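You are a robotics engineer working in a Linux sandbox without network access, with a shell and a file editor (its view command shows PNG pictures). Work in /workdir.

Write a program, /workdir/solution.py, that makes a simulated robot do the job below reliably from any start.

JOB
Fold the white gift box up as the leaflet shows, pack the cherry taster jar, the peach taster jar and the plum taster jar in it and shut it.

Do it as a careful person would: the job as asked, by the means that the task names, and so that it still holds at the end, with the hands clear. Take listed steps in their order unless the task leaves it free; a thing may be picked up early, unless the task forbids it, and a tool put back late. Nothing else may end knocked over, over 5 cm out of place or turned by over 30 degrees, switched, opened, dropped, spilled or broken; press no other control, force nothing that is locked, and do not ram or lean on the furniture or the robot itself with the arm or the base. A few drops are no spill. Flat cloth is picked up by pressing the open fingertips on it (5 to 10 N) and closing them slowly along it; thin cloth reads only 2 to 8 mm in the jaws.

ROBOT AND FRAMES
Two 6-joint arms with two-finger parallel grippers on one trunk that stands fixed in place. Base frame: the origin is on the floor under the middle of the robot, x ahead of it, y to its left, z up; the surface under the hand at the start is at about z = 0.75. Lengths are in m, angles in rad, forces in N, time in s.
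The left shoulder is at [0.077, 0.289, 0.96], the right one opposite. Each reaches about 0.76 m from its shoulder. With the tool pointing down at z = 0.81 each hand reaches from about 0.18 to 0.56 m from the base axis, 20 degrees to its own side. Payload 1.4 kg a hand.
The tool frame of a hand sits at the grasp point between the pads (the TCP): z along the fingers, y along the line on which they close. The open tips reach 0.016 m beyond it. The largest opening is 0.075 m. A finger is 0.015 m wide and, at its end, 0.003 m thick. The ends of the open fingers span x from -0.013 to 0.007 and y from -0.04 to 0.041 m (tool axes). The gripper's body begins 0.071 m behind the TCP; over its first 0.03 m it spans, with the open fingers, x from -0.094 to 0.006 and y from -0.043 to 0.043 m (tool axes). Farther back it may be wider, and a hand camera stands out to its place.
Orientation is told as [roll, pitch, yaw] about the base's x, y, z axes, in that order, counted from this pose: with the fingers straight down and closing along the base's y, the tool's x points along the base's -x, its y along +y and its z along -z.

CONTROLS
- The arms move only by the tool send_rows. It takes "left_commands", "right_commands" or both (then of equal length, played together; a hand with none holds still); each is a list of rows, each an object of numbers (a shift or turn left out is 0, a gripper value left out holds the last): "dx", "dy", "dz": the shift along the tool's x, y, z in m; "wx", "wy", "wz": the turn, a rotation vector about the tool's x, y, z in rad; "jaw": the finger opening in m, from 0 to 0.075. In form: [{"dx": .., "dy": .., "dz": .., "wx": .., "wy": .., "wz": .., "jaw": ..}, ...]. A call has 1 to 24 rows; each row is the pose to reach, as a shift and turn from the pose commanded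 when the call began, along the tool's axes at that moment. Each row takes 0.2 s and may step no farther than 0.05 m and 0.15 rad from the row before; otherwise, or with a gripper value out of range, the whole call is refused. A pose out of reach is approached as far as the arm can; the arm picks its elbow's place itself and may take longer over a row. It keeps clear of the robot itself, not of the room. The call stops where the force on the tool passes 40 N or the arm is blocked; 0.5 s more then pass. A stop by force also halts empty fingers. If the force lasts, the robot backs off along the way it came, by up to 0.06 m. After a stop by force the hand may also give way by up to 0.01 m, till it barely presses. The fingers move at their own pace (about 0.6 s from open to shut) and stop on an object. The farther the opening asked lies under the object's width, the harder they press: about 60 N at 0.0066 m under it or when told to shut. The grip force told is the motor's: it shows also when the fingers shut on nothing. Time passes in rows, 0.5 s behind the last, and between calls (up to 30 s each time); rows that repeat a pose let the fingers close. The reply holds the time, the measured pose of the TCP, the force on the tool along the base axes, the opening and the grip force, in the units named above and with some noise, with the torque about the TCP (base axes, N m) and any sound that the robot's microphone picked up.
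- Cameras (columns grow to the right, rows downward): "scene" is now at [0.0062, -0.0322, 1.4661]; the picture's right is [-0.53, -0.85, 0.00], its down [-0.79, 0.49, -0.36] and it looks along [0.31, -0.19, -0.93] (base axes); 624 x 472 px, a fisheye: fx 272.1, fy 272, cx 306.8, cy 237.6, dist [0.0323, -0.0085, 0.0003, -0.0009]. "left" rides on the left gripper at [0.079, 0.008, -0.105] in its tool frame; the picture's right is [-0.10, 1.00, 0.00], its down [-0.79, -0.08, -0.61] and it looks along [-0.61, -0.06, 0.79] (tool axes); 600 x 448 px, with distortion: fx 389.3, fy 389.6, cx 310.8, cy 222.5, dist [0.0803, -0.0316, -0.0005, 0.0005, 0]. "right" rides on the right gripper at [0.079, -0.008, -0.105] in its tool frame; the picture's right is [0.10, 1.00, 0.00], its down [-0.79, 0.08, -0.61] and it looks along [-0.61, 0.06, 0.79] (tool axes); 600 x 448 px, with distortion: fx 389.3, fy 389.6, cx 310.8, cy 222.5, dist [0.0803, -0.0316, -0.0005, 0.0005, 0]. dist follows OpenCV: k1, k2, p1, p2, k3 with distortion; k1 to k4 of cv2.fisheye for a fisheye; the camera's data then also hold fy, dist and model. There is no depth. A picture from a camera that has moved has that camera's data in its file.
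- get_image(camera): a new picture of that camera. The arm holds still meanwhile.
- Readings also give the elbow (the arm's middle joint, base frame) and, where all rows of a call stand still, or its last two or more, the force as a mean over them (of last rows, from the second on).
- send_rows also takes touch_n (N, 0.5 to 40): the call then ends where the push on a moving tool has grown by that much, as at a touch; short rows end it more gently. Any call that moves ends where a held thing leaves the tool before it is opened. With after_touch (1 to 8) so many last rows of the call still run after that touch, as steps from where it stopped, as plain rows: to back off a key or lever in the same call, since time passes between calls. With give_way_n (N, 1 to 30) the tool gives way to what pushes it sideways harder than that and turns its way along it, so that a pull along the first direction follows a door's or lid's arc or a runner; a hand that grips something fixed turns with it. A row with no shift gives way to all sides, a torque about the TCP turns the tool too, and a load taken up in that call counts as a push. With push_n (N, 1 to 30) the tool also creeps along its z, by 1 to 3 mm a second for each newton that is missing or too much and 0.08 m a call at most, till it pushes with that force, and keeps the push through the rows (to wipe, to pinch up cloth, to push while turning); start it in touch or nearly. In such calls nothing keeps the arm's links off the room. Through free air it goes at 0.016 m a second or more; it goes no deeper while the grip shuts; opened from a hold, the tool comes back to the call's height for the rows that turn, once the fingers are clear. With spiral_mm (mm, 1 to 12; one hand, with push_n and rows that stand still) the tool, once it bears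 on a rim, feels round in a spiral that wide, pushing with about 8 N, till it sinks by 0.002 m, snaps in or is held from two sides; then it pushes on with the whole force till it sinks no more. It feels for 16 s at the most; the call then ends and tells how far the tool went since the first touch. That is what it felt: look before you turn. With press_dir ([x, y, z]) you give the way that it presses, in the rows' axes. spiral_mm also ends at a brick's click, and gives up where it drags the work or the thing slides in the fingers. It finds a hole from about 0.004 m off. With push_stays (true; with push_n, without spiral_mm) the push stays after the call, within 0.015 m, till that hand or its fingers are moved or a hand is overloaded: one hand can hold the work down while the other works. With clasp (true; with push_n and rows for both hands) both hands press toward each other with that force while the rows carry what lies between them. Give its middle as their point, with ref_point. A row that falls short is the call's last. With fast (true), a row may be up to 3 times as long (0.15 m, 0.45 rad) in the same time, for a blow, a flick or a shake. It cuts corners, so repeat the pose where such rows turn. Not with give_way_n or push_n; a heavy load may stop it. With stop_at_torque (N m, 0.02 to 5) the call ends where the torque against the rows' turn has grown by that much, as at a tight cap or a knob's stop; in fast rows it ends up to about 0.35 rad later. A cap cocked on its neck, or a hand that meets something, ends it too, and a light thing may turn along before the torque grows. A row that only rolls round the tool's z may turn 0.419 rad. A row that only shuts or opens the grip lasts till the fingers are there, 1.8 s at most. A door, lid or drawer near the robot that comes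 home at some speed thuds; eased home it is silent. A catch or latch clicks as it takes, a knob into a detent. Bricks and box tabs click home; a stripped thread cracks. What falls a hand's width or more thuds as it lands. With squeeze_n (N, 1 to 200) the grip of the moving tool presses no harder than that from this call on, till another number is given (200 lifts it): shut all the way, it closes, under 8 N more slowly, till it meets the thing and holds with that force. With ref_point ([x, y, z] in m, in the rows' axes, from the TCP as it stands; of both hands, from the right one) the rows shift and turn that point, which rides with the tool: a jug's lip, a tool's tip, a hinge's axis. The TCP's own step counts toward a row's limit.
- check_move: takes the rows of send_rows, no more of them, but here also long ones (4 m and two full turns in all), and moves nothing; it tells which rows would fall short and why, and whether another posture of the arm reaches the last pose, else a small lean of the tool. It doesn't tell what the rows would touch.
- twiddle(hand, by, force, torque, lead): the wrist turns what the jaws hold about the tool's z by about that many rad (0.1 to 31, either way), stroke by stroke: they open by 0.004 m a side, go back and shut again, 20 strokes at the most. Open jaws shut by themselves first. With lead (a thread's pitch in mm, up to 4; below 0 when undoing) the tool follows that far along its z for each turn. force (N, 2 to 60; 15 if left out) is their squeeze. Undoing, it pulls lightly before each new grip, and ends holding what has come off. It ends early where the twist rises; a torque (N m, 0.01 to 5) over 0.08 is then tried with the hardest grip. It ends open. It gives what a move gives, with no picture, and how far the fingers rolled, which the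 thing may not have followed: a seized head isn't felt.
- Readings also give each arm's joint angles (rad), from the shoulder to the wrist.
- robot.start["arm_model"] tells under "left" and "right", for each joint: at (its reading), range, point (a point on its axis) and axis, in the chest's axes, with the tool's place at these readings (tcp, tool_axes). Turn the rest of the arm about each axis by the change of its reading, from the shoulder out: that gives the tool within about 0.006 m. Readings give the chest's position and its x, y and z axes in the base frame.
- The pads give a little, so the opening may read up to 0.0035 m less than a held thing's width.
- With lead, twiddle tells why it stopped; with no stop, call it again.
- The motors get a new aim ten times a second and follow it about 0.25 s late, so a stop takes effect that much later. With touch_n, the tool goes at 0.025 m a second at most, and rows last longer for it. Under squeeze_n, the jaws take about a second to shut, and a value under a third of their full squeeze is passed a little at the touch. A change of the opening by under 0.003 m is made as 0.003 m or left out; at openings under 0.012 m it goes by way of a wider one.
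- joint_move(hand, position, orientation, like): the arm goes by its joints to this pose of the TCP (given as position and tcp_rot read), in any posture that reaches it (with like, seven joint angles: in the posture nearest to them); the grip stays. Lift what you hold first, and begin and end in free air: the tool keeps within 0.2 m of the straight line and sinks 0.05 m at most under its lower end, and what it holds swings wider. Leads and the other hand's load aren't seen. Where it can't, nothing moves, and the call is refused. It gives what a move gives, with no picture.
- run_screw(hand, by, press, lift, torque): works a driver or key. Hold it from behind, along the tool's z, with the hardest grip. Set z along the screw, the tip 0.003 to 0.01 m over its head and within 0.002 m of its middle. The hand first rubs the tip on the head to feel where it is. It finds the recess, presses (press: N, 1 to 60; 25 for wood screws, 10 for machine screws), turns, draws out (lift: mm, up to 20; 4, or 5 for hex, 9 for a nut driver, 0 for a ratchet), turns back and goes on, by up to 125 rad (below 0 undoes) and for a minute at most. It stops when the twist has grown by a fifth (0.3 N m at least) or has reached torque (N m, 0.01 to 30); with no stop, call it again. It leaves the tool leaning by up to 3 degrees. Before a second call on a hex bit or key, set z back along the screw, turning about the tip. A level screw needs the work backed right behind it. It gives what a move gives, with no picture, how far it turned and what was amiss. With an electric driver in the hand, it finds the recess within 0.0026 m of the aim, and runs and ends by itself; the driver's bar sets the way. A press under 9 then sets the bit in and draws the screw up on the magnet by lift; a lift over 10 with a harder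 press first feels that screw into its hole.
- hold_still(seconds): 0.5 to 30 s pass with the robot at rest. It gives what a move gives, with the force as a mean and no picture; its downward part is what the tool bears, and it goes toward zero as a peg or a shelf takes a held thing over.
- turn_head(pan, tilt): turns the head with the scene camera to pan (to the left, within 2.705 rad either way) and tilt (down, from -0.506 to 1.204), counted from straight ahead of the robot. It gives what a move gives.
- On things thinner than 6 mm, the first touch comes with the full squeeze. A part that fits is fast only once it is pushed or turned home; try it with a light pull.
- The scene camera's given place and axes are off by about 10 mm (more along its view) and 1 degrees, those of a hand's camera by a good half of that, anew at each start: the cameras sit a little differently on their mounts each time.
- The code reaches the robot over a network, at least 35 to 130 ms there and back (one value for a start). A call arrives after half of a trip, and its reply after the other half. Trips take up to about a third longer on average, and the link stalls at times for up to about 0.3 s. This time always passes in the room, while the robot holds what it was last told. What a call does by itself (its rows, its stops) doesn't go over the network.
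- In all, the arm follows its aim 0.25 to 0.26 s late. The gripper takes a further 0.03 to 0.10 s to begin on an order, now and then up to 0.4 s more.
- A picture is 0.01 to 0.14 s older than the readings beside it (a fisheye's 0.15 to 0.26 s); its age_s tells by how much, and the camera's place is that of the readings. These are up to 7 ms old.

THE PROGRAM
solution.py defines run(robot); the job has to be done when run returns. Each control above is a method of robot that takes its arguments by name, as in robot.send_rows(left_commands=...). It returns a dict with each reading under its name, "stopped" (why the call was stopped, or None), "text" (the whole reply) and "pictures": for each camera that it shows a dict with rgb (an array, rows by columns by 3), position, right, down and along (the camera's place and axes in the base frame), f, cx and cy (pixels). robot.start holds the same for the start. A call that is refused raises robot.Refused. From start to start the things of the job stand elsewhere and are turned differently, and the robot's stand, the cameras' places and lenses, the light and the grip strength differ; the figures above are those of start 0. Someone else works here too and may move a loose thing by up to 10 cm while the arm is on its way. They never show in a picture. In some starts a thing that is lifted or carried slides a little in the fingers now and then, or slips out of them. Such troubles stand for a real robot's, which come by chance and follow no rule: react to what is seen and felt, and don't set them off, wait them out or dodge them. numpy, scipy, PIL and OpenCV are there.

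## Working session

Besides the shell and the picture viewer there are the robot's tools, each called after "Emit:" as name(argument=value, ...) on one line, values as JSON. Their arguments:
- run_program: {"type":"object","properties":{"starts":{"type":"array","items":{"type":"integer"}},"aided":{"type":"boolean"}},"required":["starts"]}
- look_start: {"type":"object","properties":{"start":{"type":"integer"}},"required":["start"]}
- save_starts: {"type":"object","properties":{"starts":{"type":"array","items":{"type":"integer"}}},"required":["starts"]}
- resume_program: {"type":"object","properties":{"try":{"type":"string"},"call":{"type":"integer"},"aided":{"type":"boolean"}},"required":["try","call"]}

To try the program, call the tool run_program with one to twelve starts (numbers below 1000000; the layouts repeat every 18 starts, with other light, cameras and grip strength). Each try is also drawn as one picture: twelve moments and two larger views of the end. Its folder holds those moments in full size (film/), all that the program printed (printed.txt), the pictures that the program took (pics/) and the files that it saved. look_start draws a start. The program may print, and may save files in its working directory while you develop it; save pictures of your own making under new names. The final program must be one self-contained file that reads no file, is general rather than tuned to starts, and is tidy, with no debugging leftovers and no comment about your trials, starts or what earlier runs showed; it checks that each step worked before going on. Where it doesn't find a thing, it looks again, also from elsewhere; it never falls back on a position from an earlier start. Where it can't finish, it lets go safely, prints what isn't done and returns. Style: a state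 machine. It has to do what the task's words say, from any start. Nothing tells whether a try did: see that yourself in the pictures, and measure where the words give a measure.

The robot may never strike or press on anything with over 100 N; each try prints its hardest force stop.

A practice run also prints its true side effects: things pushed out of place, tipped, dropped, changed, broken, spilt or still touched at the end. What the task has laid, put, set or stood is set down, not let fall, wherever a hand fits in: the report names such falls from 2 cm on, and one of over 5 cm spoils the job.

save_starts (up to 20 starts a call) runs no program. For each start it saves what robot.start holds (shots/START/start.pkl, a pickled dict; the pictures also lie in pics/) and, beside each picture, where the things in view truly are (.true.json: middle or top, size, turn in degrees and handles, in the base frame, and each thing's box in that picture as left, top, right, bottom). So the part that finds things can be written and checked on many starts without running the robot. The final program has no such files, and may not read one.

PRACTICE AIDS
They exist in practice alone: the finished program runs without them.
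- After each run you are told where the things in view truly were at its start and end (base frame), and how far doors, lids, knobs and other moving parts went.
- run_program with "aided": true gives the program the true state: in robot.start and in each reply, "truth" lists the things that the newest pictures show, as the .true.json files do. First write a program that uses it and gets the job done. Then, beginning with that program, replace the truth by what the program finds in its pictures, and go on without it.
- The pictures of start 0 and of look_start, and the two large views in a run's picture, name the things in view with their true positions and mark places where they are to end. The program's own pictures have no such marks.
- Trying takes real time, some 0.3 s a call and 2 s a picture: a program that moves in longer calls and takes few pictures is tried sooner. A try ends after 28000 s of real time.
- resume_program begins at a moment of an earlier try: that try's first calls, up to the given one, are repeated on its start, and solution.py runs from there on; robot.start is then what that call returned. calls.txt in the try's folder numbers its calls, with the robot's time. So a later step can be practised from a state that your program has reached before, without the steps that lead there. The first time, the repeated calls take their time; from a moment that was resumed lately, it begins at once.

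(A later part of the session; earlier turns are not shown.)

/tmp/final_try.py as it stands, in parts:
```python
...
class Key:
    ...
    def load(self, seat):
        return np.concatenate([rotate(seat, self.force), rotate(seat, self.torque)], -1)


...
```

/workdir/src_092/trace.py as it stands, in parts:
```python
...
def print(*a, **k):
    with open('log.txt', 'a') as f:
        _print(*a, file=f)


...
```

View /workdir/view/a.png

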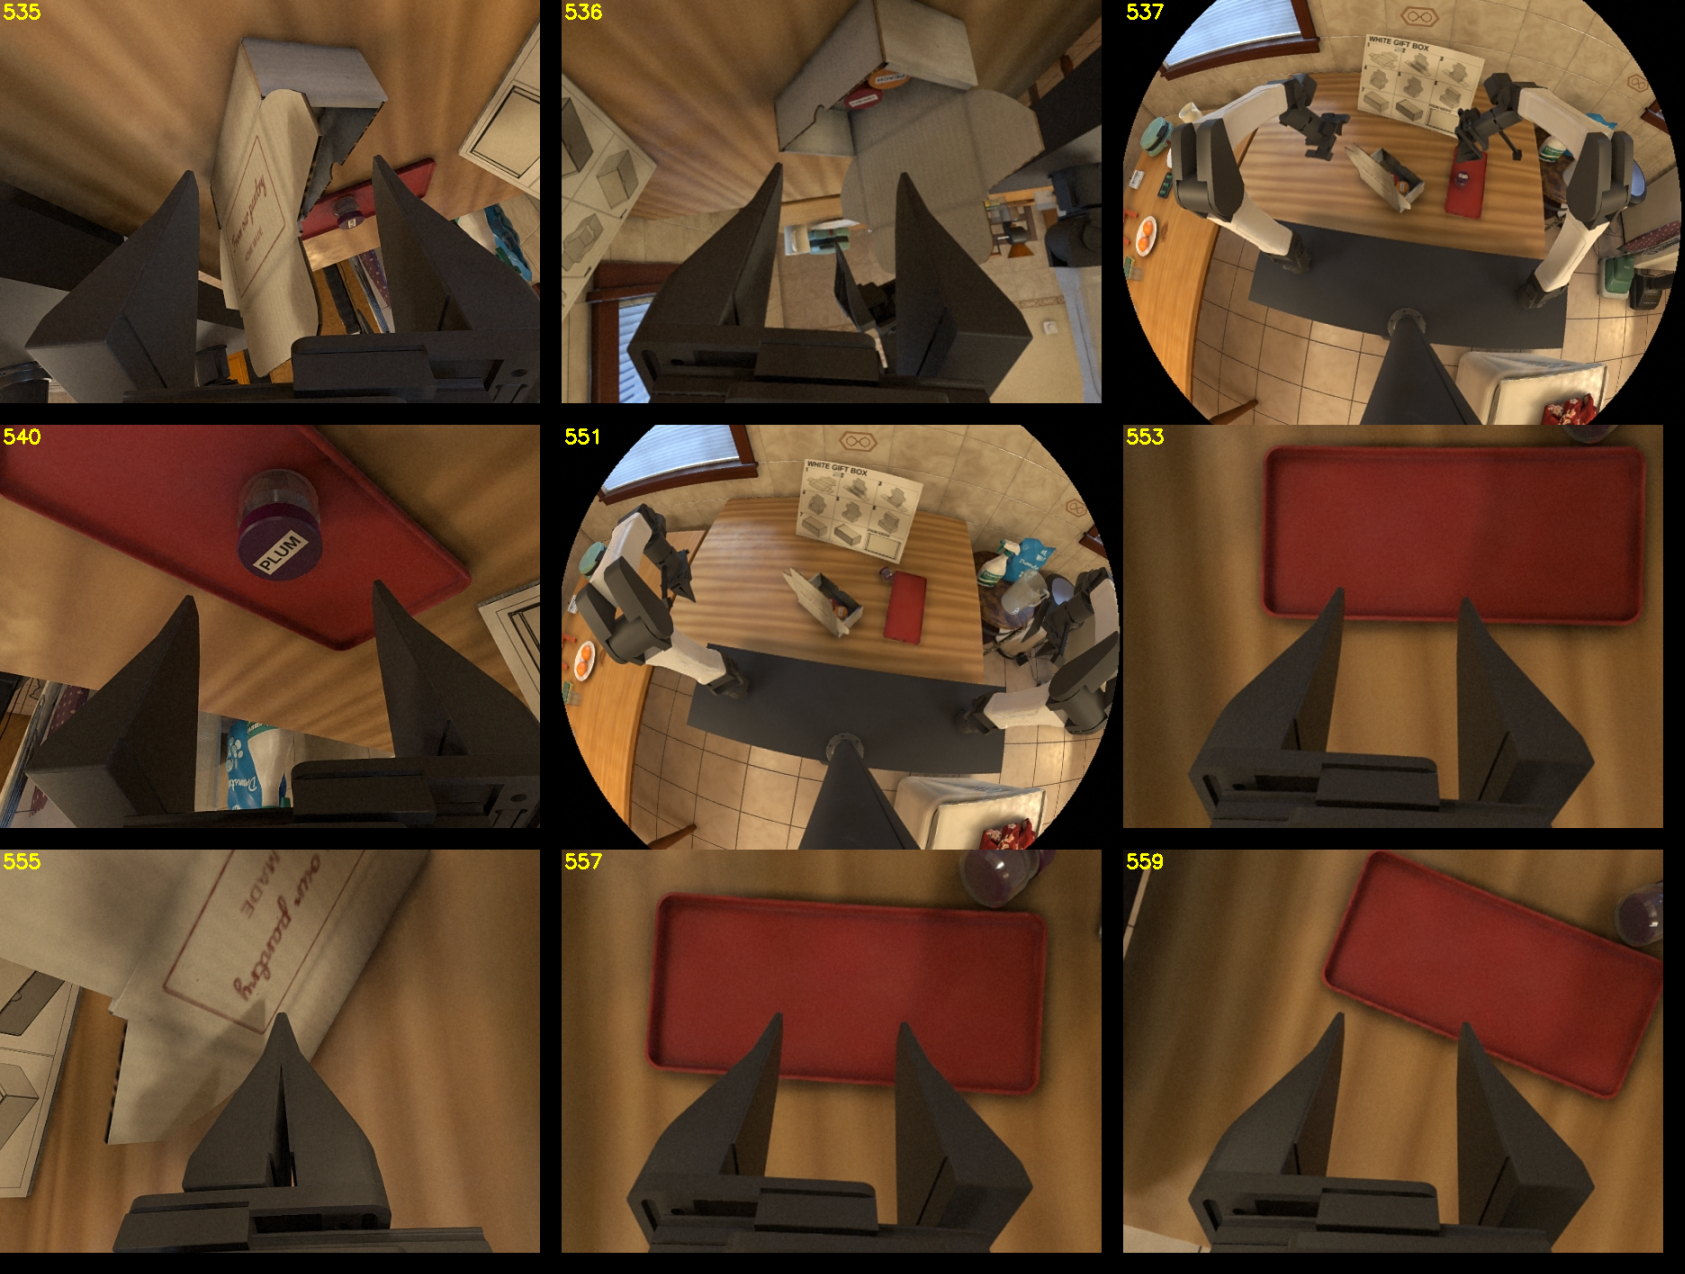

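```bash
cd /workdir; ls runs/092_start173 | head -50 | tr '\n' ' '; W=260 python3 tools/log.py 092 173 1236 1300 -v | cut -c1-260
```

```text
calls.txt cp110.pkl cp128.pkl cp142.pkl cp156.pkl cp173.pkl cp190.pkl cp206.pkl cp225.pkl cp240.pkl cp257.pkl cp274.pkl cp289.pkl cp306.pkl cp323.pkl cp338.pkl cp355.pkl cp370.pkl cp385.pkl cp400.pkl cp433.pkl cp449.pkl cp482.pkl cp492.pkl cp50.pkl cp502.pkl cp509.pkl cp524.pkl cp537.pkl cp545.pkl cp623.pkl cp64.pkl cp78.pkl cp94.pkl film film.png log.txt look105.pkl look110.pkl look123.pkl look128.pkl look137.pkl look142.pkl look151.pkl look156.pkl look168.pkl look173.pkl look185.pkl look190.pkl look200.pkl 1242 L.80 F=89 B=90 rfe=90 rbe=90 rO=90 rT=86 rI=94 lfe=90 lbe=89 lO=90 lT=86 lI=94 (.384 .109 y55) E13,-7 
1242 -- PLAN n537
1242 P plum: l 5 .73 cpu 1
1242 -- PICK_JAR n537 plum
1253 jar plum .74 [ .426 -.118  .754] true [[.414, -.112, .773]]
1253 do Ferry l .31 -.87 -.03 .02 .44 .38 .11 .96
1257    . l -161,-167,17 F 0,0,0 g75 ft1/0 | F=89 B=91 lO=90 lT=84 lI=95 rO=90 rT=83 rI=97 (371 116 y55 t0)
1260    . l -162,-166,16 F 0,0,0 g41 ft2/1 | F=89 B=91 lO=90 lT=84 lI=95 rO=90 rT=83 rI=97 (371 116 y55 t0)
1262    . l -161,-162,54 F 0,1,3 g41 ft11/0 | F=89 B=91 lO=90 lT=84 lI=95 rO=90 rT=83 rI=97 (371 116 y55 t0)
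1262 -- PLAN n545
1262 P plum: l 3 .77 cpu 0
1262 -- PLACE_JAR n545 plum
1266 TEXT n546 heard: thud stopped in row 8 (left hand): held thing left tool; commanded pose is now measured one F [3.0, -2.2, 1.7] [-.9, .6, .9]
1270 -- SEEK_JAR n549 plum
1275 jar plum .00 [ .286 -.258  .754] true [[.525, -.059, .771]]
1275 jar plum .01 [.447 .211 .75 ] true [[.525, -.059, .771]]
1284 jar plum .08 [ .302 -.164  .754] true [[.525, -.059, .771]]
1291 jar plum .00 [ .244 -.031  .753] true [[.525, -.059, .771]]
1295 jar plum .19 [ .343 -.078  .754] true [[.525, -.059, .771]]
1300 jar plum .08 [ .295 -.164  .754] true [[.525, -.059, .771]]
```

```bash
cd /workdir; cat src/step.py; sed -n 1,62p src/motions.py
```

```text
# ---------------------------------------------------------------- planning a step for one or two hands

class Key:
    """A pose of a hand in the frame of the box's seat, for many candidate plans at once.

    Keys are played by stage; those of two hands in the same stage are played together.
    """

    def __init__(self, stage, T, jaw, box, force=np.zeros(3), touched=(), depth=30 * MM, torque=np.zeros(3), gap=None,
                 speed=0.1, rest=0, **options):
        self.stage, self.T, self.jaw, self.box, self.touched, self.depth = stage, T, jaw, box, touched, depth
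        self.force, self.torque = (np.broadcast_to(v, T.shape[:-2] + (3,)) for v in (force, torque))
        self.gap, self.fixed = np.broadcast_to(jaw if gap is None else gap, T.shape[:-2]), False
        self.pace = dict(speed=speed, rest=rest, **options)

    def load(self, seat):
        return np.concatenate([rotate(seat, self.force), rotate(seat, self.torque)], -1)


def moments(all_keys):
    """The keys in their order; each moment tells for the hands that move which of their keys they go to."""
    order = []
    for stage in sorted({key.stage for keys in all_keys for key in keys}):
        lists = [[(hand, i) for i, key in enumerate(keys) if key.stage == stage] for hand, keys in enumerate(all_keys)]
        order += [dict(pairs) for pairs in zip(*filter(None, lists))]
    return order


class Job:
    """What the hands do in one step, the holding hand first, and the search for the details of their motions.

    A plan is a row of numbers: those of each motion, then the x, y and yaw of the box's seat.
    """

    def __init__(self, cell, *motions):
        self.cell, self.motions = cell, motions
        self.lo, self.hi = np.array([b for m in motions for b in m.bounds], float).T
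        self.cuts = np.cumsum([len(m.bounds) for m in motions])

    def keys(self, x):
        """The keys of one plan, or without repetitions those of many."""
        all_keys = [m.keys(*part) for m, part in zip(self.motions, np.split(x.T, self.cuts))]
        if x.ndim > 1:
            all_keys = [list(dict.fromkeys(keys)) for keys in all_keys]
        for key in all_keys[-1]:
            if key.fixed:
                key.T = inv(on_table(*x.T[-3:])) @ key.T
        return all_keys

    def reach(self, arm, seats, keys):
        """An arm's joint angles at its keys, how far they give there, and the room that is left to its limits."""
        T, load = seats @ np.array([key.T for key in keys]), np.array([key.load(seats) for key in keys])
        q, leeway = arm.solve(T)
        levers = arm.levers(q)
        give = (levers * load[..., None, :]).sum(-1) / STIFFNESS
        lag, tips = norm((levers[..., :3] * give[..., None]).sum(-2)), apply(T, TIP)
        borne = np.where(tips[..., 2] < TABLE + 10 * MM, self.cell.inside_table(tips) / (8 * MM), 9)
        jumps = abs(np.diff(q, axis=0)).max(2) * np.array([[a.fixed == b.fixed] for a, b in zip(keys, keys[1:])])
        rooms = [leeway / 0.07, arm.leeway(q + give) / 0.07, (78 * MM - lag) / (7 * MM), borne, (1.3 - jumps) / 0.25]
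        return q, give, np.vstack(rooms).T

    def rooms(self, arms, x):
        """All the room that plans leave, and what else speaks against them."""
        seats, all_keys = on_table(*x[:, -3:].T), self.keys(x)
        rooms, centres, now, seen = [], [], {}, set()
        for arm, keys in zip(arms, all_keys):
            q, give, room = self.reach(arm, seats, keys)
            centres.append(both_balls(arm, q, np.array([key.gap for key in keys]), give))
            rooms += [room, room_around(centres[-1], self.cell.things).min(0)]
        for moment in moments(all_keys):
            for hand, i in moment.items():
                now[hand] = all_keys[hand][i], centres[hand][:, i]
            box = all_keys[hand][i].box or box
            for key, at in now.values():
                if (id(key.T), key.gap.flat[0], id(box)) not in seen:
                    rooms.append(room_at(at[0], box, seats, key.touched, key.depth))
                    seen.add((id(key.T), key.gap.flat[0], id(box)))
            if len(now) == 2:
                rooms.append(room_between(now[0][1], now[1][1]) - self.motions[0].berth)
        flaws = self.motions[0].strain(*all_keys)
        for m, part in zip(self.motions, np.split(x.T, self.cuts)):
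            flaws = flaws + m.flaws(*part)
            rooms += [np.transpose([room]) for room in m.rooms(*part)]
        return np.hstack(rooms), np.transpose(flaws)

    def shortfalls(self, arms, x, lo, hi):
        rooms, flaws = self.rooms(arms, x)
        flaws = np.c_[flaws, (2 * (2 * x - lo - hi) / (hi - lo + 1e-6))[:, -3:]]
        return np.c_[lack(rooms), flaws, -flaws, self.cell.seat_lack(on_table(*x[:, -3:].T))]

    def guesses(self, arms, lo, hi, count):
        """Random plans that are within easy reach: for each of some seats the best few of many draws for each hand."""
        seats = RANDOM.uniform(lo[-3:], hi[-3:], (400, 3))
        seats = seats[np.argsort(cost_of(self.cell.seat_lack(on_table(*seats.T))))[:40]]
        x = RANDOM.uniform(lo, hi, (1600, len(lo)))
        x[:, -3:] = np.repeat(seats, 40, 0)
        parts, total = [], 0
        for arm, keys, part in zip(arms, self.keys(x), np.split(x, self.cuts, 1)):
            cost = cost_of(lack(self.reach(arm, on_table(*x[:, -3:].T), keys)[2])).reshape(40, 40)
            best = (np.argsort(cost)[:, :5] + 40 * np.arange(40)[:, None]).ravel()
            parts.append(part[best])
            total = total + cost.ravel()[best]
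        x = np.hstack(parts + [np.repeat(seats, 5, 0)])[np.argsort(total)[:100]]
        return x[np.argsort(cost_of(self.shortfalls(arms, x, lo, hi)))[:count]]

    def search(self, arms, place, span, rounds, first=None):
        """A plan for these arms, with the box's seat within a span of a place."""
        lo, hi = np.r_[self.lo, place - span], np.r_[self.hi, place + span]
        x = self.guesses(arms, lo, hi, rounds[0]) if first is None else [np.clip(first, lo, hi)]
        return Choice(self, arms, *descend(lambda x: self.shortfalls(arms, x, lo, hi), x, lo, hi, rounds))

    def best(self, places=None, span=np.zeros(3), effort=2):
        """Search at each place with each arm in each part; search again while the best plan is cramped; then polish it."""
        rounds, arms = [5] * 3 + [3] * 3 + [1] * 3, self.cell.arms
        orders = [order for order in (arms, arms[::-1]) if all(arm.laden == m.laden for arm, m in zip(order, self.motions))]
        trials = [(order, np.array(place), span) for order in orders for place in places or [place_of(self.cell.box.seat())]]
        if not trials:
            raise Trouble("no hand is free")
        found = [self.search(*trial, rounds) for trial in trials]
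        for _ in range(effort):
            first = cheapest(*found)
            for i in np.argsort([choice.cost for choice in found])[:2]:
                if first.room < 1 and found[i].cost < 4 * first.cost + 50:
                    found[i] = cheapest(found[i], self.search(*trials[i], rounds))
        i = np.argmin([choice.cost for choice in found])
        return self.search(*trials[i], [1] * 8, found[i].x)

    def brought_here(self, choice):
        """A plan for another seat, fitted to where the box is."""
        return self.search(choice.arms, place_of(self.cell.box.seat()), np.zeros(3), [1] * 10, choice.x)


def cheapest(*choices):
    return min(choices, key=lambda choice: choice.cost)


class Choice:
    """A job with its details settled."""

    def __init__(self, job, arms, x, cost):
        self.job, self.arms, self.x, self.cost = job, arms, x, cost
        self.room = job.rooms(arms, x[None])[0].min()
        self.seat, self.keys = on_table(*x[-3:]), job.keys(x)
        self.good = self.room > 0.5 and cost < 40


# ---------------------------------------------------------------- motions of one hand at the box

LEAN, ROLL = (-1.0, 1.0), (-4.0, 4.0)
TURN = [LEAN, LEAN, ROLL]
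HOVER = 7 * MM
LANDING = 0.035  # m/s, for fingertips that come down on something hard
READY, HOLD, WORK, LEAVE = 0, 10, 20, 30
WINGS = ("wing", 1), ("wing", -1)


def raised(T, height):
    return shifted(T, height * EZ)


class Motion:
    """A family of ways for a hand: the bounds of its numbers and, for given numbers, its keys, flaws and rooms.

    Its berth is the room that it wants from the other arm on top of the usual.
    """
    laden, berth = False, 0

    def flaws(self, *numbers):
        return []

    def rooms(self, *numbers):
        return []

    def strain(self, *all_keys):
        return []


def inside(names, x, y):
    """How far, in millimetres, a place on the flat blank lies within one of some panels."""
    return -np.min([PANELS[INDEX[name]].beyond(np.array([x, y]) * MM) for name in names], 0) / MM


class Press(Motion):
    """The shut fingertips push a panel down: a lying one on the table, or one whose outer face is up on what bears it."""

    def __init__(self, box, panel, xs, ys, force, lying=True):
        self.now, self.box, self.panel, self.force = box.local(), box.flat(panel if lying else "floor"), panel, force
        self.height, self.narrow = (7 if lying else -4), panel[0] == "top"
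        self.bounds = [xs, ys] + TURN

    def keys(self, x, y, *turned):
        R = tool_turn(*turned)
        T = placed(R, self.box.spot(self.panel, x, y, self.height))
        touch = raised(placed(R, self.now.spot(self.panel, x, y, self.height)), MM)
        above = backed(touch, 35 * MM)
        return [Key(HOLD, above, 0, self.now), Key(HOLD, touch, 0, self.now, rest=int(self.narrow), exact=self.narrow),
                Key(HOLD + 1, T, 0, self.box, self.force, speed=LANDING, rest=2),
                Key(LEAVE, T, 0, None), Key(LEAVE, above, 0, None)]

    def flaws(self, x, y, lean_x, lean_y, roll):
        return [1.5 * lean_x, 1.5 * lean_y] + [5 * lean_x, 3 * lean_y, 4 * np.sin(roll)] * self.narrow

    def strain(self, held, work=()):
        """How the other hand's push tends to spin the box about this hold."""
        hold, borne = apply(held[2].T, TIP), 12 * MM * norm(self.force)
        return [np.cross(apply(key.T, TIP) - hold, key.force)[..., 2] / borne for key in work]
```

```bash
cd /workdir; cat src/rig.py; cat src/plan.py
```

```text
# ---------------------------------------------------------------- the robot

class Rig:
    """Moves the arms along paths of true joint angles, and takes pictures."""

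    def __init__(self, robot):
        self.robot = robot
        self.arms = [Arm(robot.start, side) for side in ("left", "right")]
        self.scene_error = np.zeros(6)
        self.reply, self.clicks = robot.start, 0

    def other(self, arm):
        return self.arms[arm is self.arms[0]]

    def take(self, reply):
        self.reply = reply
        self.clicks += "click" in reply["text"]
        for arm in self.arms:
            arm.read(reply)
        return reply

    def rows(self, ways, speed):
        """For each arm the aims of its joints and its opening in every row, along straight lines between given ones."""
        ways = {arm: np.vstack([arm.aims, way]) for arm, way in ways.items()}
        stops = np.arange(len(next(iter(ways.values()))))
        along = lambda way, t: np.stack([np.interp(t, stops, k) for k in way.T], -1)
        t, steps = np.linspace(0, stops[-1], 16 * stops[-1] + 1), []
        for arm, way in ways.items():
            fine = along(way, t)
            T = arm.chain.forward(fine[:, :6])[0]
            steps += [norm(np.diff(T[:, :3, 3], axis=0)) / (0.2 * speed),
                      norm(rotvec(T[1:, :3, :3] @ np.swapaxes(T[:-1, :3, :3], 1, 2))) / min(0.13, 1.2 * speed),
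                      np.abs(np.diff(fine[:, :6], axis=0)).max(1) / 0.16, np.abs(np.diff(fine[:, 6])) / 0.02]
        count = np.r_[0, np.cumsum(np.max(steps, 0) + 1e-6)]
        t = np.interp(np.linspace(0, count[-1], int(count[-1]) + 2)[1:], count, t)
        return {arm: along(way, t) for arm, way in ways.items()}

    def send(self, paths, options):
        """One call's worth of rows; gives how many were done before a stop or one that fell short, else None."""
        commands, poses = {}, {}
        for arm, path in paths.items():
            poses[arm] = np.array([arm.aim, *arm.chain.forward(path[:24, :6])[0]])
            commands[arm.side + "_commands"] = rows = []
            for D, jaw in zip(inv(arm.aim) @ poses[arm][1:], path[:, 6]):
                rows.append(dict(zip(("dx", "dy", "dz", "wx", "wy", "wz"), map(float, np.r_[D[:3, 3], rotvec(D[:3, :3])]))))
                if abs(jaw - arm.jaw) > 4 * MM or (jaw == path[-1, 6] and jaw != arm.jaw):
                    rows[-1]["jaw"] = arm.jaw = float(np.clip(jaw, 0, WIDE))
            arm.aim = poses[arm][-1]
        reply = self.take(self.robot.send_rows(**commands, **options))
        if reply["stopped"]:
            row = re.search(r"stopped in row (\d+)", reply["text"])
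            done = int(row[1]) - 1 if row else len(rows) - 1
            for arm in self.arms:
                arm.aim = arm.reading
            for arm, path in paths.items():
                arm.jaw = path[done, 6]
            return done
        short = re.search(r"out of reach.*?row (\d+).*?short by ([\d.]+) m and ([\d.]+) rad", reply["text"])
        if short:
            for arm in paths:
                last, missed = poses[arm][int(short[1]) - 1:][:2]
                step = difference(missed, last)
                lost = (float(short[2]) + 0.1 * float(short[3])) / (norm(step[3:]) + 0.1 * norm(step[:3]) + 1e-9)
                arm.aim, arm.astray = nudged(last, max(1 - lost, 0) * step), True
            return int(short[1]) - 1

    def follow(self, ways, speed, rest=0, persist=0, **options):
        """Play aims of the joints; so many times go on although something slid out from between the fingers."""
        idle = {arm: arm.aims[None] for arm in self.arms if arm not in ways}
        paths = {arm: np.vstack([path] + [path[-1]] * rest) for arm, path in self.rows(ways, speed).items()}
        for first in range(0, len(next(iter(paths.values()))), 24):
            done = self.send({arm: path[first:] for arm, path in paths.items()}, options)
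            if done is not None:
                slid = "left the tool" in str(self.reply["stopped"])
                if slid and idle:
                    self.send(self.rows(idle, speed), {})
                rest_of_way = {arm: path[first + done:] for arm, path in paths.items()}
                return bool(slid and persist) and self.follow(rest_of_way, speed, rest, persist - 1, **options)
        return True

    def move_together(self, motions, speed=0.18, dwell=0, exact=False, **options):
        """Take arms through true joint angles, leaning on the soft joints so that the fingertips exert given loads."""
        ways = {arm: np.c_[qs - arm.bend(qs) + arm.give(qs, loads) + arm.trim, np.broadcast_to(jaws, len(qs))]
                for arm, (qs, jaws, loads) in motions.items()}
        done = self.follow(ways, speed, **options)
        if done and dwell:
            self.take(self.robot.hold_still(seconds=dwell))
        for arm in motions if done and exact else ():
            self.home_in(arm, motions[arm][0][-1])
        return done

    def home_in(self, arm, q):
        """Add to an arm's aims what friction keeps its joints short of some angles."""
        miss = lambda: norm(apply(arm.tool_at(q), TIP) - apply(arm.tool, TIP))
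        for _ in range(3):
            if 1.5 * MM < miss() < 14 * MM:
                arm.trim = arm.trim + q - arm.q
                self.move(arm, q, rest=1)
        if miss() > 8 * MM:
            raise Trouble("the %s hand meets something" % arm.side)

    def settle(self, arm):
        """In free air, tell an arm its pose anew if a row has fallen short."""
        if arm.astray:
            T, angles = arm.reading, self.reply[arm.side + "_joint angles"]
            turned = Rotation.from_matrix(T[:3, :3] @ DOWN).as_euler("xyz")
            try:
                self.take(self.robot.joint_move(hand=arm.side, position=T[:3, 3].tolist(), orientation=turned.tolist(),
                                                like=list(angles)))
                arm.aim, arm.astray = T, False
            except self.robot.Refused:
                pass

    def move(self, arm, qs, jaws=None, **options):
        return self.move_together({arm: (np.atleast_2d(qs), arm.jaw if jaws is None else jaws, np.zeros(6))}, **options)

    def sight(self, arm=None):
        """A picture from a hand's camera, or from the scene camera, with the camera's true pose."""
        name = arm.side if arm else "scene"
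        view = View(self.robot.get_image(camera=name)["pictures"][name])
        T = arm.camera(view.T) if arm else nudged(view.T, self.scene_error)
        return Sight(view, T, np.vstack([np.c_[balls(a, a.q, a.gap), RADII] for a in self.arms]))


# ---------------------------------------------------------------- room to move

# Balls (x, z or x, y, z, then radius) that fill a finger and the rest of a hand, in the tool frame.
FINGER = np.array([(-3.5, 13.5, 2), (3.5, 13.5, 2), (-10, 6, 2.5), (3.5, 6, 2.5), (-17, -3, 3), (-7, -3, 3), (3, -3, 3),
                   (-26, -13, 4), (-12, -13, 4), (2, -13, 4), (-37, -24, 6), (-18, -24, 6), (0, -24, 6),
                   (-55, -38, 8), (-37, -38, 8), (-19, -38, 8), (-2, -38, 8),
                   (-88, -54, 12), (-67, -52, 12), (-45, -54, 12), (-23, -54, 12), (-2, -54, 12)]) * MM
BODY = np.array([(x, y, -76, 19) for x in (-80, -44, -8) for y in (-28, 0, 28)]
                + [(-44, 0, -110, 33), (-44, 0, -150, 34), (0, 0, -122, 9), (22, 0, -122, 9), (44, 0, -122, 9),
                   (84, 0, -112, 27)]) * MM
HAND = np.vstack([np.c_[FINGER[:, 0], s * FINGER[:, 2], FINGER[:, 1:]] for s in (1, -1)] + [BODY])
LOAD = np.array([0, 0, 11, 29]) * MM
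OPENING = np.outer(np.repeat([0.5, -0.5, 0], [len(FINGER), len(FINGER), len(BODY)]), EY)
RADII = np.r_[HAND[:, 3], np.array([37, 40] + [42] * 10 + [45]) * MM].astype(np.float32)
DEPTH = np.r_[TIP[2] - HAND[:, 2], [0.2] * 4]
OUTER = len(DEPTH)
NEED = np.clip(2 * MM + 0.08 * DEPTH, 2 * MM, 14 * MM).astype(np.float32)
COARSE = np.flatnonzero((RADII > 7 * MM) | (RADII < 2.2 * MM))


def balls(arm, q, jaw, base=None):
    """The centres of the balls that fill an arm, from its fingertips back to its foot."""
    T, P, axes = arm.chain.forward(q)
    foot, shoulder, elbow, wrist, bend = np.moveaxis(P, -2, 0)[:5]
    back, steps = np.cross(unit(wrist - elbow), axes[..., 2, :]), np.linspace(0, 1, 5)
    links = [2 * bend - apply(T, arm.chain.wrist), bend] + [wrist + t * (elbow - wrist + back * 50 * MM) for t in steps]
    links += [elbow + t * (shoulder - elbow) for t in steps] + [foot]
    hand = apply(T, HAND[:, :3] + np.asarray(jaw)[..., None, None] * OPENING)
    centres = np.concatenate([hand, np.stack(links, -2)], -2).astype(np.float32)
    return apply((arm.base() if base is None else base).astype(np.float32), centres)


def both_balls(arm, q, jaw, give=0):
    """An arm's balls as they truly lie and as the robot is told; both must keep clear of the other arm's."""
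    return np.array([balls(arm, q, jaw), balls(arm, q - arm.bend(q) + give, jaw, np.eye(4))])


def standing(arm):
    return both_balls(arm, arm.q[None], arm.gap, arm.chain.inverse(arm.aim)[0] - arm.chain.inverse(arm.reading)[0])


class Slab:
    """An obstacle: a block that may lean along its x, or with a radius a round thing."""

    def __init__(self, x, y, yaw, length, width, top, radius=0.0, lean=0.0):
        self.seat, self.half, self.top, self.radius = on_table(x, y, yaw), np.array([length, width]) / 2, top, radius
        self.back = inv(self.seat).astype(np.float32)
        self.back[0] -= lean * self.back[2]

    def distance(self, pts):
        """How far points (3 by n) are from the block."""
        d = self.back[:3, :3] @ pts + self.back[:3, 3:]
        outside = lambda d: np.sqrt((np.maximum(d, 0) ** 2).sum(0)) + np.minimum(d.max(0), 0)
        return outside(np.array([outside(abs(d[:2]) - self.half[:, None].astype(np.float32)) - self.radius, d[2] - self.top]))


BEAM, TRUNK = Slab(0, 0, 0, 0.32, 0.84, 0.15), Slab(0, 0, 0, 0.13, 0.13, 0.8)
UNDER_BEAM = 28 * MM


def columns(pts):
    return np.ascontiguousarray(pts.reshape(-1, 3).T, np.float32)


def gap_among(pts, obstacles):
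    flat = columns(pts)
    return np.min([slab.distance(flat) for slab in obstacles] + [np.ones_like(flat[0])], 0).reshape(pts.shape[:-1])


# A room is a clearance in units of its need: 1 is the least that is comfortable.

def room_at(centres, box, seat, touched=(), depth=0):
    """The outer balls' room at the box; the fingers' ends may touch some panels."""
    local = apply(inv(seat).astype(np.float32), centres[:, :OUTER])
    gap = box.distance(columns(local), touched, np.tile(DEPTH < depth, len(local)))
    return (gap.reshape(-1, OUTER) - RADII[:OUTER]) / NEED


def room_around(centres, things):
    """The outer balls' room at things on the table and, true or told, at the robot's body."""
    outer = centres[..., :OUTER, :]
    gap = np.minimum(gap_among(outer[0], things), gap_among(outer, [BEAM, TRUNK]).min(0))
    return (gap - RADII[:OUTER]) / (NEED + 6 * MM)


def room_between(a, b):
    """The room of one arm's coarse balls from the other arm."""
    a, b, radii = a[..., COARSE, :], b[..., COARSE, :], RADII[COARSE]
    squares = -2 * a @ np.swapaxes(b, -1, -2)
    squares += (a * a).sum(-1)[..., None] + 1e-6
    squares += (b * b).sum(-1)[..., None, :]
    gaps = np.sqrt(squares, out=squares)
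    gaps -= radii[:, None]
    return (gaps.min(-2).min(0) - radii) / (14 * MM)


def free_room(arm, q, jaw, other, box, things):
    """The rooms of an arm's postures among all that stands still."""
    centres = both_balls(arm, q, jaw)
    near = np.minimum(room_at(centres[0], box.local(), box.seat()), room_around(centres, things))
    trunk = (gap_among(centres[1, :, OUTER:], [TRUNK]) - RADII[OUTER:]) / (12 * MM)
    to_upper_arm = norm(centres[1, :, :len(HAND), None] - centres[1, :, None, -5:]).min(-1)
    shoulder = (to_upper_arm - RADII[:len(HAND)] - RADII[-1]) / (12 * MM)
    rooms = [near, room_between(standing(other), centres), trunk, shoulder]
    if arm.laden:
        jar = apply(arm.tool_at(q), LOAD[:3])
        gap = np.minimum(box.local().distance(columns(apply(inv(box.seat()), jar))), gap_among(jar, things))
        rooms.append((gap[:, None] - LOAD[3]) / (8 * MM))
    return np.hstack(rooms)


def lack(room):
    """Shortfalls for rooms: a mild one below 1.6 and a steep one below 0.8."""
    return np.concatenate([1.6 - room, 4 * (0.8 - room)], -1)


def cost_of(shortfalls):
    return (np.maximum(shortfalls, 0) ** 2).sum(-1)


def newton_step(value, slope, damping, least, most):
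    """The bounded, damped step that does most for linearised shortfalls."""
    near = value > -0.3 * abs(slope).sum(1)
    value, slope = value[near], slope[near]
    step, held = np.zeros(len(least)), np.zeros(len(least), bool)
    for share in (1, 0.6, 0.6, 0.6, 0.5, 0.5):
        active = value + slope @ step > 0
        pull = slope[active].T @ (value + slope @ step)[active] + damping * step
        held = ((step <= least) & (pull > 0)) | ((step >= most) & (pull < 0))
        curvature = slope[active].T @ slope[active] + np.diag(damping + 1e9 * held)
        step = np.clip(step - share * np.linalg.solve(curvature, pull), least, most)
    return step


def descend(shortfalls, x, lo, hi, rounds):
    """Lower the cost from each row of x; every round goes on with only so many of the best."""
    span = hi - lo
    probes = np.vstack([np.zeros(len(span)), np.diag(span)[span > 0] * 1e-3])
    tries = [dict(cost=np.inf, next=row, damping=1.0) for row in x]
    for count in rounds:
        tries = sorted(tries, key=lambda t: t["cost"])[:count]
        values = shortfalls(np.vstack([t["next"] + probes for t in tries])).reshape(len(tries), len(probes), -1)
        for t, value in zip(tries, values):
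            cost = cost_of(value[0])
            t["damping"] *= 0.5 if cost < t["cost"] else 5
            if cost < t["cost"]:
                t.update(cost=cost, x=t["next"], value=value[0], slope=(value[1:] - value[0]).T / 1e-3)
            least, most = ((bound - t["x"])[span > 0] / span[span > 0] for bound in (lo, hi))
            step = newton_step(t["value"], t["slope"], t["damping"] * (20 * t["cost"] + 5), least, most)
            t["next"] = t["x"] + step @ probes[1:] / 1e-3
    best = min(tries, key=lambda t: t["cost"])
    return best["x"], best["cost"]


JOINT_WEIGHTS = np.array([2, 2, 2, 1, 1, 0.7])


def route(arm, goal, jaw, other, box, things):
    """Three legs that lead an arm through free air to a goal, with more room the farther from both ends; or None.

    The fingers change their opening on the middle leg.
    """
    ends, gaps = np.array([arm.q, goal]), np.array([arm.gap, max(arm.gap, jaw), arm.gap if arm.laden else jaw])

    def judge(vias, count=10):
        stops = np.concatenate([np.tile(ends[0], (len(vias), 1, 1)), vias.reshape(-1, 2, 6), np.tile(goal, (len(vias), 1, 1))], 1)
        legs = np.diff(stops, axis=1)
        q = (stops[:, :-1, None] + np.linspace(0, 1, count + 1)[1:, None] * legs[:, :, None]).reshape(-1, 6)
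        room = free_room(arm, q, np.tile(np.repeat(gaps, count), len(vias)), other, box, things)
        margin = np.minimum(0.06 * norm((q - ends[:, None]) * JOINT_WEIGHTS).min(0), 25 * MM)
        wanting = (margin[:, None] - (room[:, :OUTER] - 1) * NEED) / (8 * MM)
        tight = np.c_[2 * lack(room), 0.3 * (4 - room), wanting].reshape(len(vias), -1)
        length = (legs * JOINT_WEIGHTS).reshape(len(vias), -1)
        return np.c_[tight, length, -length], tight.max(), room.min()

    lo, hi = np.tile(arm.chain.lo + 0.15, 2), np.tile(arm.chain.hi - 0.15, 2)
    least = min(0.4, free_room(arm, ends, gaps[::2], other, box, things).min() - 0.3)
    vias = straight = (np.array([[2, 1], [1, 2]]) @ ends).ravel() / 3
    for spread, tolerated in ((0.3, 0.3), (0.7, 2.5), (1.2, np.inf), (None, np.inf)):
        _, tight, room = judge(vias[None], 40)
        if tight < tolerated and room > least:
            return np.vstack([vias.reshape(2, 6), goal])
        if spread:
            tries = np.clip(np.vstack([vias, straight + spread * RANDOM.normal(size=(40, 12))]), lo, hi)
            vias = descend(lambda x: judge(x)[0], tries[np.argsort(cost_of(judge(tries)[0]))], lo, hi, [3] * 2 + [1] * 5)[0]


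def tool_turn(lean_x, lean_y, roll):
    """A tool rolled about the vertical, its fingers then swung toward x and y by these angles."""
    return turn(vec(lean_y, -lean_x, 0)) @ turn(vec(0, 0, roll)) @ DOWN


def placed(R, p, point=TIP):
    """The tool pose that has a point of the tool at p."""
    return pose(R, p - rotate(R, point))


def backed(T, distance):
    return shifted(T, -np.asarray(distance)[..., None] * T[..., :3, 2])


GAZE = unit([-0.42, 0, 0.91])


def viewpoints(arm, target, distance, count):
    """Random reachable postures whose camera has the target in the clear part of its picture."""
    R = tool_turn(*RANDOM.uniform(-1.1, 1.1, (2, count)), RANDOM.uniform(-np.pi, np.pi, count))
    q, leeway = arm.solve(placed(R, target, arm.mount[:3, 3] + GAZE * RANDOM.uniform(*distance, (count, 1))))
    return q[leeway > 0.15]
```

```bash
cd /workdir; cat src/cam.py | sed -n 1,52p; grep -n "class Sight" -A32 src/track.py; cat exp/e46.py exp/e51.py; cat mk.sh; grep -n "^def \|^class \|^[A-Z_]* = " src/dbg.py src/trace.py; python3 - <<'E'
import json,glob
f=sorted(glob.glob('/workdir/shots/0/pics/*scene*.true.json'))[0]
d=json.load(open(f)); 
for t in (d if isinstance(d,list) else d.get('things',d)):
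    if 'jar' in str(t) and 'plum' in str(t): print(t)
E
```

```text
# ---------------------------------------------------------------- cameras

class View:
    """A picture with its camera model."""

    def __init__(self, pic):
        self.rgb = pic["rgb"]
        R = np.array([pic["right"], pic["down"], pic["along"]], float).T
        self.T = pose(Rotation.from_matrix(R).as_matrix(), pic["position"])
        self.f = np.array([pic["f"], pic.get("fy", pic["f"])], float)
        self.c = np.array([pic["cx"], pic["cy"]], float)
        self.k = np.r_[pic.get("dist", []), np.zeros(5)][:5]
        self.fisheye = pic.get("model") == "fisheye"
        self.size = np.array(self.rgb.shape[1::-1])

    def pixels(self, P):
        """Pixels of points given in the camera's own frame."""
        k = self.k
        if self.fisheye:
            r = np.hypot(P[..., 0], P[..., 1]) + 1e-12
            a = np.arctan2(r, P[..., 2])
            s = a * a
            xy = P[..., :2] * (a * (1 + s * (k[0] + s * (k[1] + s * (k[2] + s * k[3])))) / r)[..., None]
        else:
            xy = P[..., :2] / np.maximum(P[..., 2:], 1e-3)
            x, y = xy[..., 0], xy[..., 1]
            s = np.minimum(x * x + y * y, 1.5)
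            g = 1 + s * (k[0] + s * (k[1] + s * k[4]))
            xy = np.stack([x * g + 2 * k[2] * x * y + k[3] * (s + 2 * x * x),
                           y * g + k[2] * (s + 2 * y * y) + 2 * k[3] * x * y], -1)
        return xy * self.f + self.c

    def project(self, pts, T=None):
        return self.pixels(apply(inv(self.T if T is None else T), pts))

    def rays(self, px):
        """Unit rays through pixels, in the camera's own frame."""
        px = np.asarray(px, float).reshape(-1, 1, 2)
        K = np.array([[self.f[0], 0, self.c[0]], [0, self.f[1], self.c[1]], [0, 0, 1]])
        if self.fisheye:
            xy = cv2.fisheye.undistortPoints(px, K, self.k[:4].copy())
        else:
            xy = cv2.undistortPoints(px, K, self.k)
        d = np.c_[xy.reshape(-1, 2), np.ones(len(px))]
        return d / np.linalg.norm(d, axis=1, keepdims=True)

    def sample(self, pts, img=None, T=None):
        """The picture's values at a 2-d array of points."""
        px = self.project(pts, T).astype(np.float32)
        return cv2.remap(self.rgb if img is None else img, px[..., 0], px[..., 1], cv2.INTER_LINEAR)
76:class Sight:
77-    """A picture made ready for finding the card's edges."""
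78-
79-    def __init__(self, view, T, balls):
80-        self.view, self.T = view, T
81-        rgb = cv2.GaussianBlur(view.rgb.astype(np.float32), (0, 0), 0.7)
82-        self.pale = np.log(rgb[..., 2] + 12)
83-        self.hidden = np.zeros(self.pale.shape, np.float32)
84-        centres = apply(inv(T), balls[:, :3])
85-        ring = np.linspace(0, 2 * np.pi, 12, endpoint=False)
86-        for c, r in zip(centres, balls[:, 3] + 3 * MM):
87-            if c[2] > 0.3 * norm(c) and norm(c) > 1.2 * r:
88-                u = unit(np.cross(c, EX))
89-                rim = c + r * (np.outer(np.cos(ring), u) + np.outer(np.sin(ring), np.cross(unit(c), u)))
90-                cv2.fillConvexPoly(self.hidden, np.clip(view.pixels(rim), -2000, 2000).astype(np.int32), 1)
91-
92-    def profiles(self, px, normals, offsets, kinds):
93-        """How much each place along the normals looks like an edge of its kind."""
94-        at = (px[:, None] + normals[:, None] * offsets[:, None]).astype(np.float32)
95-        step = normals[:, None].astype(np.float32) * 0.8
96-        drop = grab(self.pale, at - step) - grab(self.pale, at + step)
97-        drop = np.maximum(drop, -kinds[:, None] * drop)
98-        peak = (drop >= np.roll(drop, 1, 1)) & (drop > np.roll(drop, -1, 1))
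99-        peak[:, [0, -1]] = False
100-        return np.clip((drop - 0.05) / 0.15, 0, 1) * peak * (grab(self.hidden, at) < 0.5)
101-
102-
103-def edge_rows(box, sight, T, faint=False):
104-    """The edge points that a picture should show: panel, place, pixel, outward normal there, and its slope in space."""
105-    k, X, N, along, kinds = visible_edges(box, sight.view, T)
106-    px = sight.view.project(X, T)
107-    seen = (sight.hidden[px[:, 1].astype(int), px[:, 0].astype(int)] < 0.5) & ((kinds != FAINT) | faint)
108-    k, X, N, along, kinds, px = (v[seen] for v in (k, X, N, along, kinds, px))
def run(robot):
    Traced(Counted(robot)).run()
def run(robot):
    import types
    c = restore(robot, BLOB, Traced)
    c.arms[1].laden, c.pickup = True, types.SimpleNamespace(x=[0.27])
    c.STOP = lambda c: len(c.packed) == 3
    c.run(State.PLAN)
#!/bin/bash
# mk.sh experiment.py [checkpoint.pkl]
cd /workdir; cat src/kin.py src/cam.py src/geo.py src/track.py src/look.py src/find.py src/plan.py src/rig.py src/step.py src/motions.py src/jobs.py src/cal.py src/cell.py src/main.py src/dbg.py src/trace.py $1 > solution.py
[ -n "$2" ] && python3 -c "
import sys,zlib,base64
print('BLOB=%r'%base64.b64encode(zlib.compress(open('$2','rb').read())).decode())" >> solution.py
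python3 -m py_compile solution.py
src/dbg.py:4:SHORT = {'front wall': 'front', 'back wall': 'back', 'lid': 'lid', 'tuck flap': 'tuck'}
src/dbg.py:8:TRUE = {}
src/dbg.py:11:def short(name):
src/dbg.py:17:def truth(r):
src/dbg.py:27:def true_box():
src/dbg.py:32:def state_text(r):
src/dbg.py:39:def box_text(box):
src/dbg.py:44:def note(rig, tag, arm=None, B=None):
src/dbg.py:54:VERBOSE = True
src/dbg.py:58:class Counted:
src/dbg.py:72:def checkpoint(c, **more):
src/dbg.py:81:def restore(robot, d, cls=None):
src/dbg.py:101:def explain(ch, limit=0.8):
src/dbg.py:130:def push(self):
src/trace.py:4:CPU = time.process_time
src/trace.py:8:def print(*a, **k):
src/trace.py:13:def locate(shapes, expected, spread, others=(), anywhere=False):
src/trace.py:26:def stays(shapes, box):
src/trace.py:34:class Traced(Packer):
{'name': 'plum taster jar', 'centre': [0.517, -0.181, 0.773], 'size': [0.042, 0.042, 0.038], 'yaw': -96.0, 'tilt': 0, 'foot_top_z': [0.754, 0.792], 'box': [248, 166, 260, 180]}
```

```bash
cd /workdir; sed -n 8,100p src/dbg.py; cat src/trace.py; cat tools/fake.py | head -60
```

```text
TRUE = {}


def short(name):
    if isinstance(name, str):
        return {'front': 'F', 'back': 'B', 'lid': 'L', 'tuck': 'TK'}.get(name, name)
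    return 'lr'[name[1] > 0] + {'front ear': 'fe', 'back ear': 'be', 'outer': 'O', 'top': 'T', 'inner': 'I', 'wing': 'W'}[name[0]]


def truth(r):
    cur = {}
    tr = r.get('truth') or []
    for t in (tr['things'] if isinstance(tr, dict) else tr):
        n = t['name'].replace('white gift box', '').strip()
        cur[SHORT.get(n, n or 'box')] = t
    TRUE.update(cur)
    return cur


def true_box():
    b = TRUE['box']
    return Box(on_table(b['centre'][0], b['centre'][1], b['yaw'] * DEG), [TRUE.get(p.name, {'now': 0})['now'] * DEG for p in PANELS])


def state_text(r):
    cur = truth(r)
    b = cur.get('box')
    s = ' '.join('%s=%d' % (short(k), round(cur[k]['now'])) for k in SHORT.values() if k in cur and abs(cur[k]['now']) > 2.4)
    return s + (' (%d %d y%d t%d)' % (*np.round(np.array(b['centre'][:2]) * 1000), b['yaw'], b['tilt']) if b else '')


def box_text(box):
    s = ' '.join('%s=%d' % (short(p.name), round(box[p.name])) for p in PANELS[1:] if abs(box[p.name]) > 1.4)
    return s + ' box(%.3f %.3f %.3f y%d t%d)' % (*box.T[:3, 3], round(heading(box.T) / DEG), round(np.arccos(min(box.T[2, 2], 1)) / DEG))


def note(rig, tag, arm=None, B=None):
    r = rig.reply
    s = ''
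    if arm is not None:
        Bi = np.eye(4) if B is None else inv(B)
        s = '%s %d,%d,%d F %d,%d,%d g%d' % (arm.side[0], *np.round(apply(Bi @ arm.tool, TIP) * 1000), *np.round(Bi[:3, :3] @ arm.push()), round(arm.gap * 1000))
        s += ' ft%d/%d' % (norm(np.array(r['left_ft_force'])), norm(np.array(r['right_ft_force'])))
    print('%d %s %s | %s' % (r['clock'], tag, s, state_text(r)))


VERBOSE = True
import pickle, base64, zlib, time


class Counted:
    def __init__(self, robot, start=None, n=0):
        self.robot, self.n, self.start, self.Refused = robot, n, start or robot.start, robot.Refused

    def __getattr__(self, name):
        f = getattr(self.robot, name)
        def call(**k):
            self.n += 1
            r = f(**k)
            truth(r)
            return r
        return call


def checkpoint(c, **more):
    start = {k: v for k, v in c.rig.robot.start.items() if k in ('arm_model', 'chest axes', 'chest position') or k.startswith(('left_', 'right_'))}
    start['pictures'] = {k: dict(v, rgb=np.zeros(v['rgb'].shape[:2]+(0,), np.uint8)) for k, v in c.rig.robot.start['pictures'].items()}
    d = dict(start=start, n=c.rig.robot.n, arms=[(a.error, a.aim, a.jaw, a.reading, a.gap) for a in c.arms], scene=c.rig.scene_error, box=(c.box.T, c.box.angles),
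             things=[(s.seat, s.half, s.top, s.radius) for s in c.things], table=c.table, jars=c.jars, true=dict(TRUE), more=more, packed=getattr(c, 'packed', {}),
             palettes=[zlib.compress(p.counts.tobytes()) for p in c.palettes.values()])
    pickle.dump(d, open('cp%d.pkl' % d['n'], 'wb'))


def restore(robot, d, cls=None):
    if isinstance(d, str):
        d = pickle.loads(zlib.decompress(base64.b64decode(d)))
    c = (cls or Packer)(Counted(robot, d['start'], d['n']))
    for a, v in zip(c.arms, d['arms']):
        a.error, a.aim, a.jaw, a.reading, a.gap = v
    for a in c.arms: a.lens.size, a.lens.rgb = np.array([600, 448]), np.zeros((448, 600, 3), np.uint8)
    c.rig.scene_error, c.box, c.table = d['scene'], Box(*d['box']), d['table']
    c.tray, c.leaflet = [Slab(*seat[:2, 3], heading(seat), *(2 * half), *rest) for seat, half, *rest in d['things'][:2]]
    c.leaflet.back[0] -= 0.42 * c.leaflet.back[2]
    c.jars, c.packed, c.calibrated = d.get('jars', {}), d.get('packed', {}), True
    if c.jars: c.tray.top = TRAY[2]
    c.rig.reply = robot.start
    TRUE.update(d['true'])
    c.more = d['more']
    c.clicked = {s for s in FOLDING if s.title in c.more.get('clicked', ()) or ('clicked' not in c.more and s.latches and not s.due(c.box))}
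    for p, v in zip(c.palettes.values(), d.get('palettes', ())): p.counts = np.frombuffer(zlib.decompress(v), np.float32).reshape(p.counts.shape).copy()
    return c




import traceback
CPU = time.process_time
_locate, _stays, ME, _print = locate, stays, [], print


def print(*a, **k):
    with open('log.txt', 'a') as f:
        _print(*a, file=f)


def locate(shapes, expected, spread, others=(), anywhere=False):
    t, c = CPU(), ME[0]
    r = _locate(shapes, expected, spread, others, anywhere)
    c.keep('look', shapes, expected=(expected.T, expected.angles), spread=spread, others=[b.angles for b in others], lost=anywhere, got=(r.box.T, r.box.angles))
    state_text(c.rig.reply)
    s = ''
    if 'box' in TRUE:
        tb = true_box(); d = (r.box.angles - tb.angles) / DEG
        s = 'ERR %.0f %.0f y%.1f ' % (*(r.box.T[:2, 3] - tb.T[:2, 3]) * 1000, wrap(heading(r.box.T) - heading(tb.T)) / DEG) + ' '.join('%s%+d' % (short(p.name), v) for p, v in zip(PANELS, d) if abs(v) > 4)
    c.say('look%d sh%.2f' % (len(shapes), r.share), box_text(r.box), s, 'cpu %.0f' % (CPU() - t))
    return r


def stays(shapes, box):
    r, c = _stays(shapes, box), ME[0]
    if not r:
        c.say('ALARM', box_text(box).split('box')[1], '| true', state_text(c.rig.reply))
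        c.keep('moved', shapes, expected=(box.T, box.angles))
    return r


class Traced(Packer):
    LIMIT = 2700
    STOP = None
    crashes = 0

    def __init__(self, robot):
        Packer.__init__(self, robot)
        ME[:] = [self]
        rig = self.rig
        def take(reply):
            Rig.take(rig, reply)
            extra = [l for l in reply['text'].split('\n') if l and not l.startswith(('stops so', 'left_', 'right_', 'clock', 'chest', 'head', 'left joints', 'right joints'))]
            if extra or reply['stopped']:
                self.say('TEXT n%d' % rig.robot.n, ' '.join(extra)[:420], *(['F', reply['left_ft_force'], reply['right_ft_force']] if reply['stopped'] else []), *([reply['left_joint angles'], reply['right_joint angles']] if 'would meet' in reply['text'] else []))
            return reply
        rig.take = take

    def clock(self):
        return self.rig.reply['clock']

    def say(self, *a):
        print('%d' % self.clock(), *a)

    def run(self, state=State.SURVEY):
        Packer.run(self, state)
        self.say('END', self.left(), state_text(self.rig.reply), 'cpu %d' % CPU())
        _print('END %d' % self.clock(), self.left()[:2], 'troubles', self.counts['troubles'], 'crashes', self.crashes)

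    def advance(self, state):
        if self.clock() > self.LIMIT or self.crashes > 2 or (self.STOP and self.STOP(self)):
            return State.END
        if state is State.PLAN:
            checkpoint(self, clicked=[s.title for s in self.clicked])
        self.say('--', state.name, 'n%d' % self.rig.robot.n, (self.step.title if state is State.FOLD else self.wanted if 'JAR' in state.name else ''))
        try:
            return Packer.advance(self, state)
        except Exception:
            print(traceback.format_exc()); self.crashes += 1
            return State.RECOVER

    def on_calibrate(self):
        r = Packer.on_calibrate(self)
        self.say('cal', box_text(self.box), '|', state_text(self.rig.reply))
        return r

    def on_plan(self):
        t = CPU()
        r = Packer.on_plan(self)
        if r not in (State.FINISH, State.SEEK_JAR):
            ch = self.choice
            self.say('plan %s: %s cost %.0f room %.2f cpu %d' % (self.wanted or self.step.title, ch.arms[0].side[0], ch.cost, ch.room, CPU() - t),
                     '-> (%.2f %.2f %d)' % (*ch.seat[:2, 3], heading(ch.seat) / DEG) if r is State.RESEAT else '')
        return r

    def keep(self, tag, shapes, **more):
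        sights = [(dict(s.sight.view.__dict__, rgb=cv2.imencode('.jpg', s.sight.view.rgb, [1, 97])[1]), s.sight.T, zlib.compress((s.sight.hidden > 0).tobytes())) for s in shapes]
        cams = [next(getattr(k, 'side', 'scene') for k, p in self.palettes.items() if p is s.palette) for s in shapes]
        pickle.dump(dict(sights=sights, cams=cams, true=dict(TRUE), table=self.table, **more), open('%s%d.pkl' % (tag, self.rig.robot.n), 'wb'))

    def perform(self, choice):
        self.say('do', '+'.join(type(m).__name__ for m in choice.job.motions), choice.arms[0].side[0], ' '.join('%.2f' % v if abs(v) < 10 else '%d' % v for v in choice.x))
        rig, seat = self.rig, self.box.seat()
        def noted(motions, **pace):
            r = Rig.move_together(rig, motions, **pace)
            if len(motions) > 1 or 'speed' in pace:
                note(rig, '   .', list(motions)[-1], seat)
            return r
        rig.move_together = noted
        try:
            Packer.perform(self, choice)
        finally:
            del rig.move_together

    def see_jar(self, sight, around, span, *least):
        score, foot = find_jar(sight, self.wanted, self.level_at(around), span)
        r = Packer.see_jar(self, sight, around, span, *least)
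        true = [t['centre'] for n, t in TRUE.items() if isinstance(n, str) and self.wanted in n and 'centre' in t]
        self.say('jar %s %.2f' % (self.wanted, score), (self.jars[self.wanted] if r else foot).round(3), 'true', true)
        return r
# kinematic stand-in for the robot: follows rows exactly, no pictures
class Refused(Exception): pass
class Fake:
    Refused=Refused
    def __init__(self,s):
        self.start=start(s); self.T={k:Arm(self.start,k).reading for k in ('left','right')}; self.gap={'left':0.075,'right':0.075}; self.clock=0; self.calls=0
    def reply(self):
        r=dict(stopped=None,text='',clock=self.clock); self.calls+=1
        for k,T in self.T.items():
            r.update({k+'_tcp_rot':Rotation.from_matrix(T[:3,:3]@DOWN).as_euler('xyz'),k+'_position':T[:3,3],k+'_finger_gap':self.gap[k],k+'_finger_force':0,k+'_joint angles':[0]*7})
        return r
    def send_rows(self,left_commands=None,right_commands=None,**o):
        for k,rows in (('left',left_commands),('right',right_commands)):
            if rows:
                assert len(rows)<=24; prev=np.eye(4)
                for w in rows:
                    D=pose(turn([w['wx'],w['wy'],w['wz']]),[w['dx'],w['dy'],w['dz']]); d=difference(D,prev); prev=D
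                    assert norm(d[:3])<=0.15 and norm(d[3:])<=0.05,d
                    self.gap[k]=w.get('jaw',self.gap[k])
                self.T[k]=self.T[k]@D; self.clock+=0.2*len(rows)+0.5
        return self.reply()
    def turn_head(self,**k): return self.reply()
    def hold_still(self,seconds): self.clock+=seconds; return self.reply()
    def joint_move(self,hand,**k): return self.reply()
```

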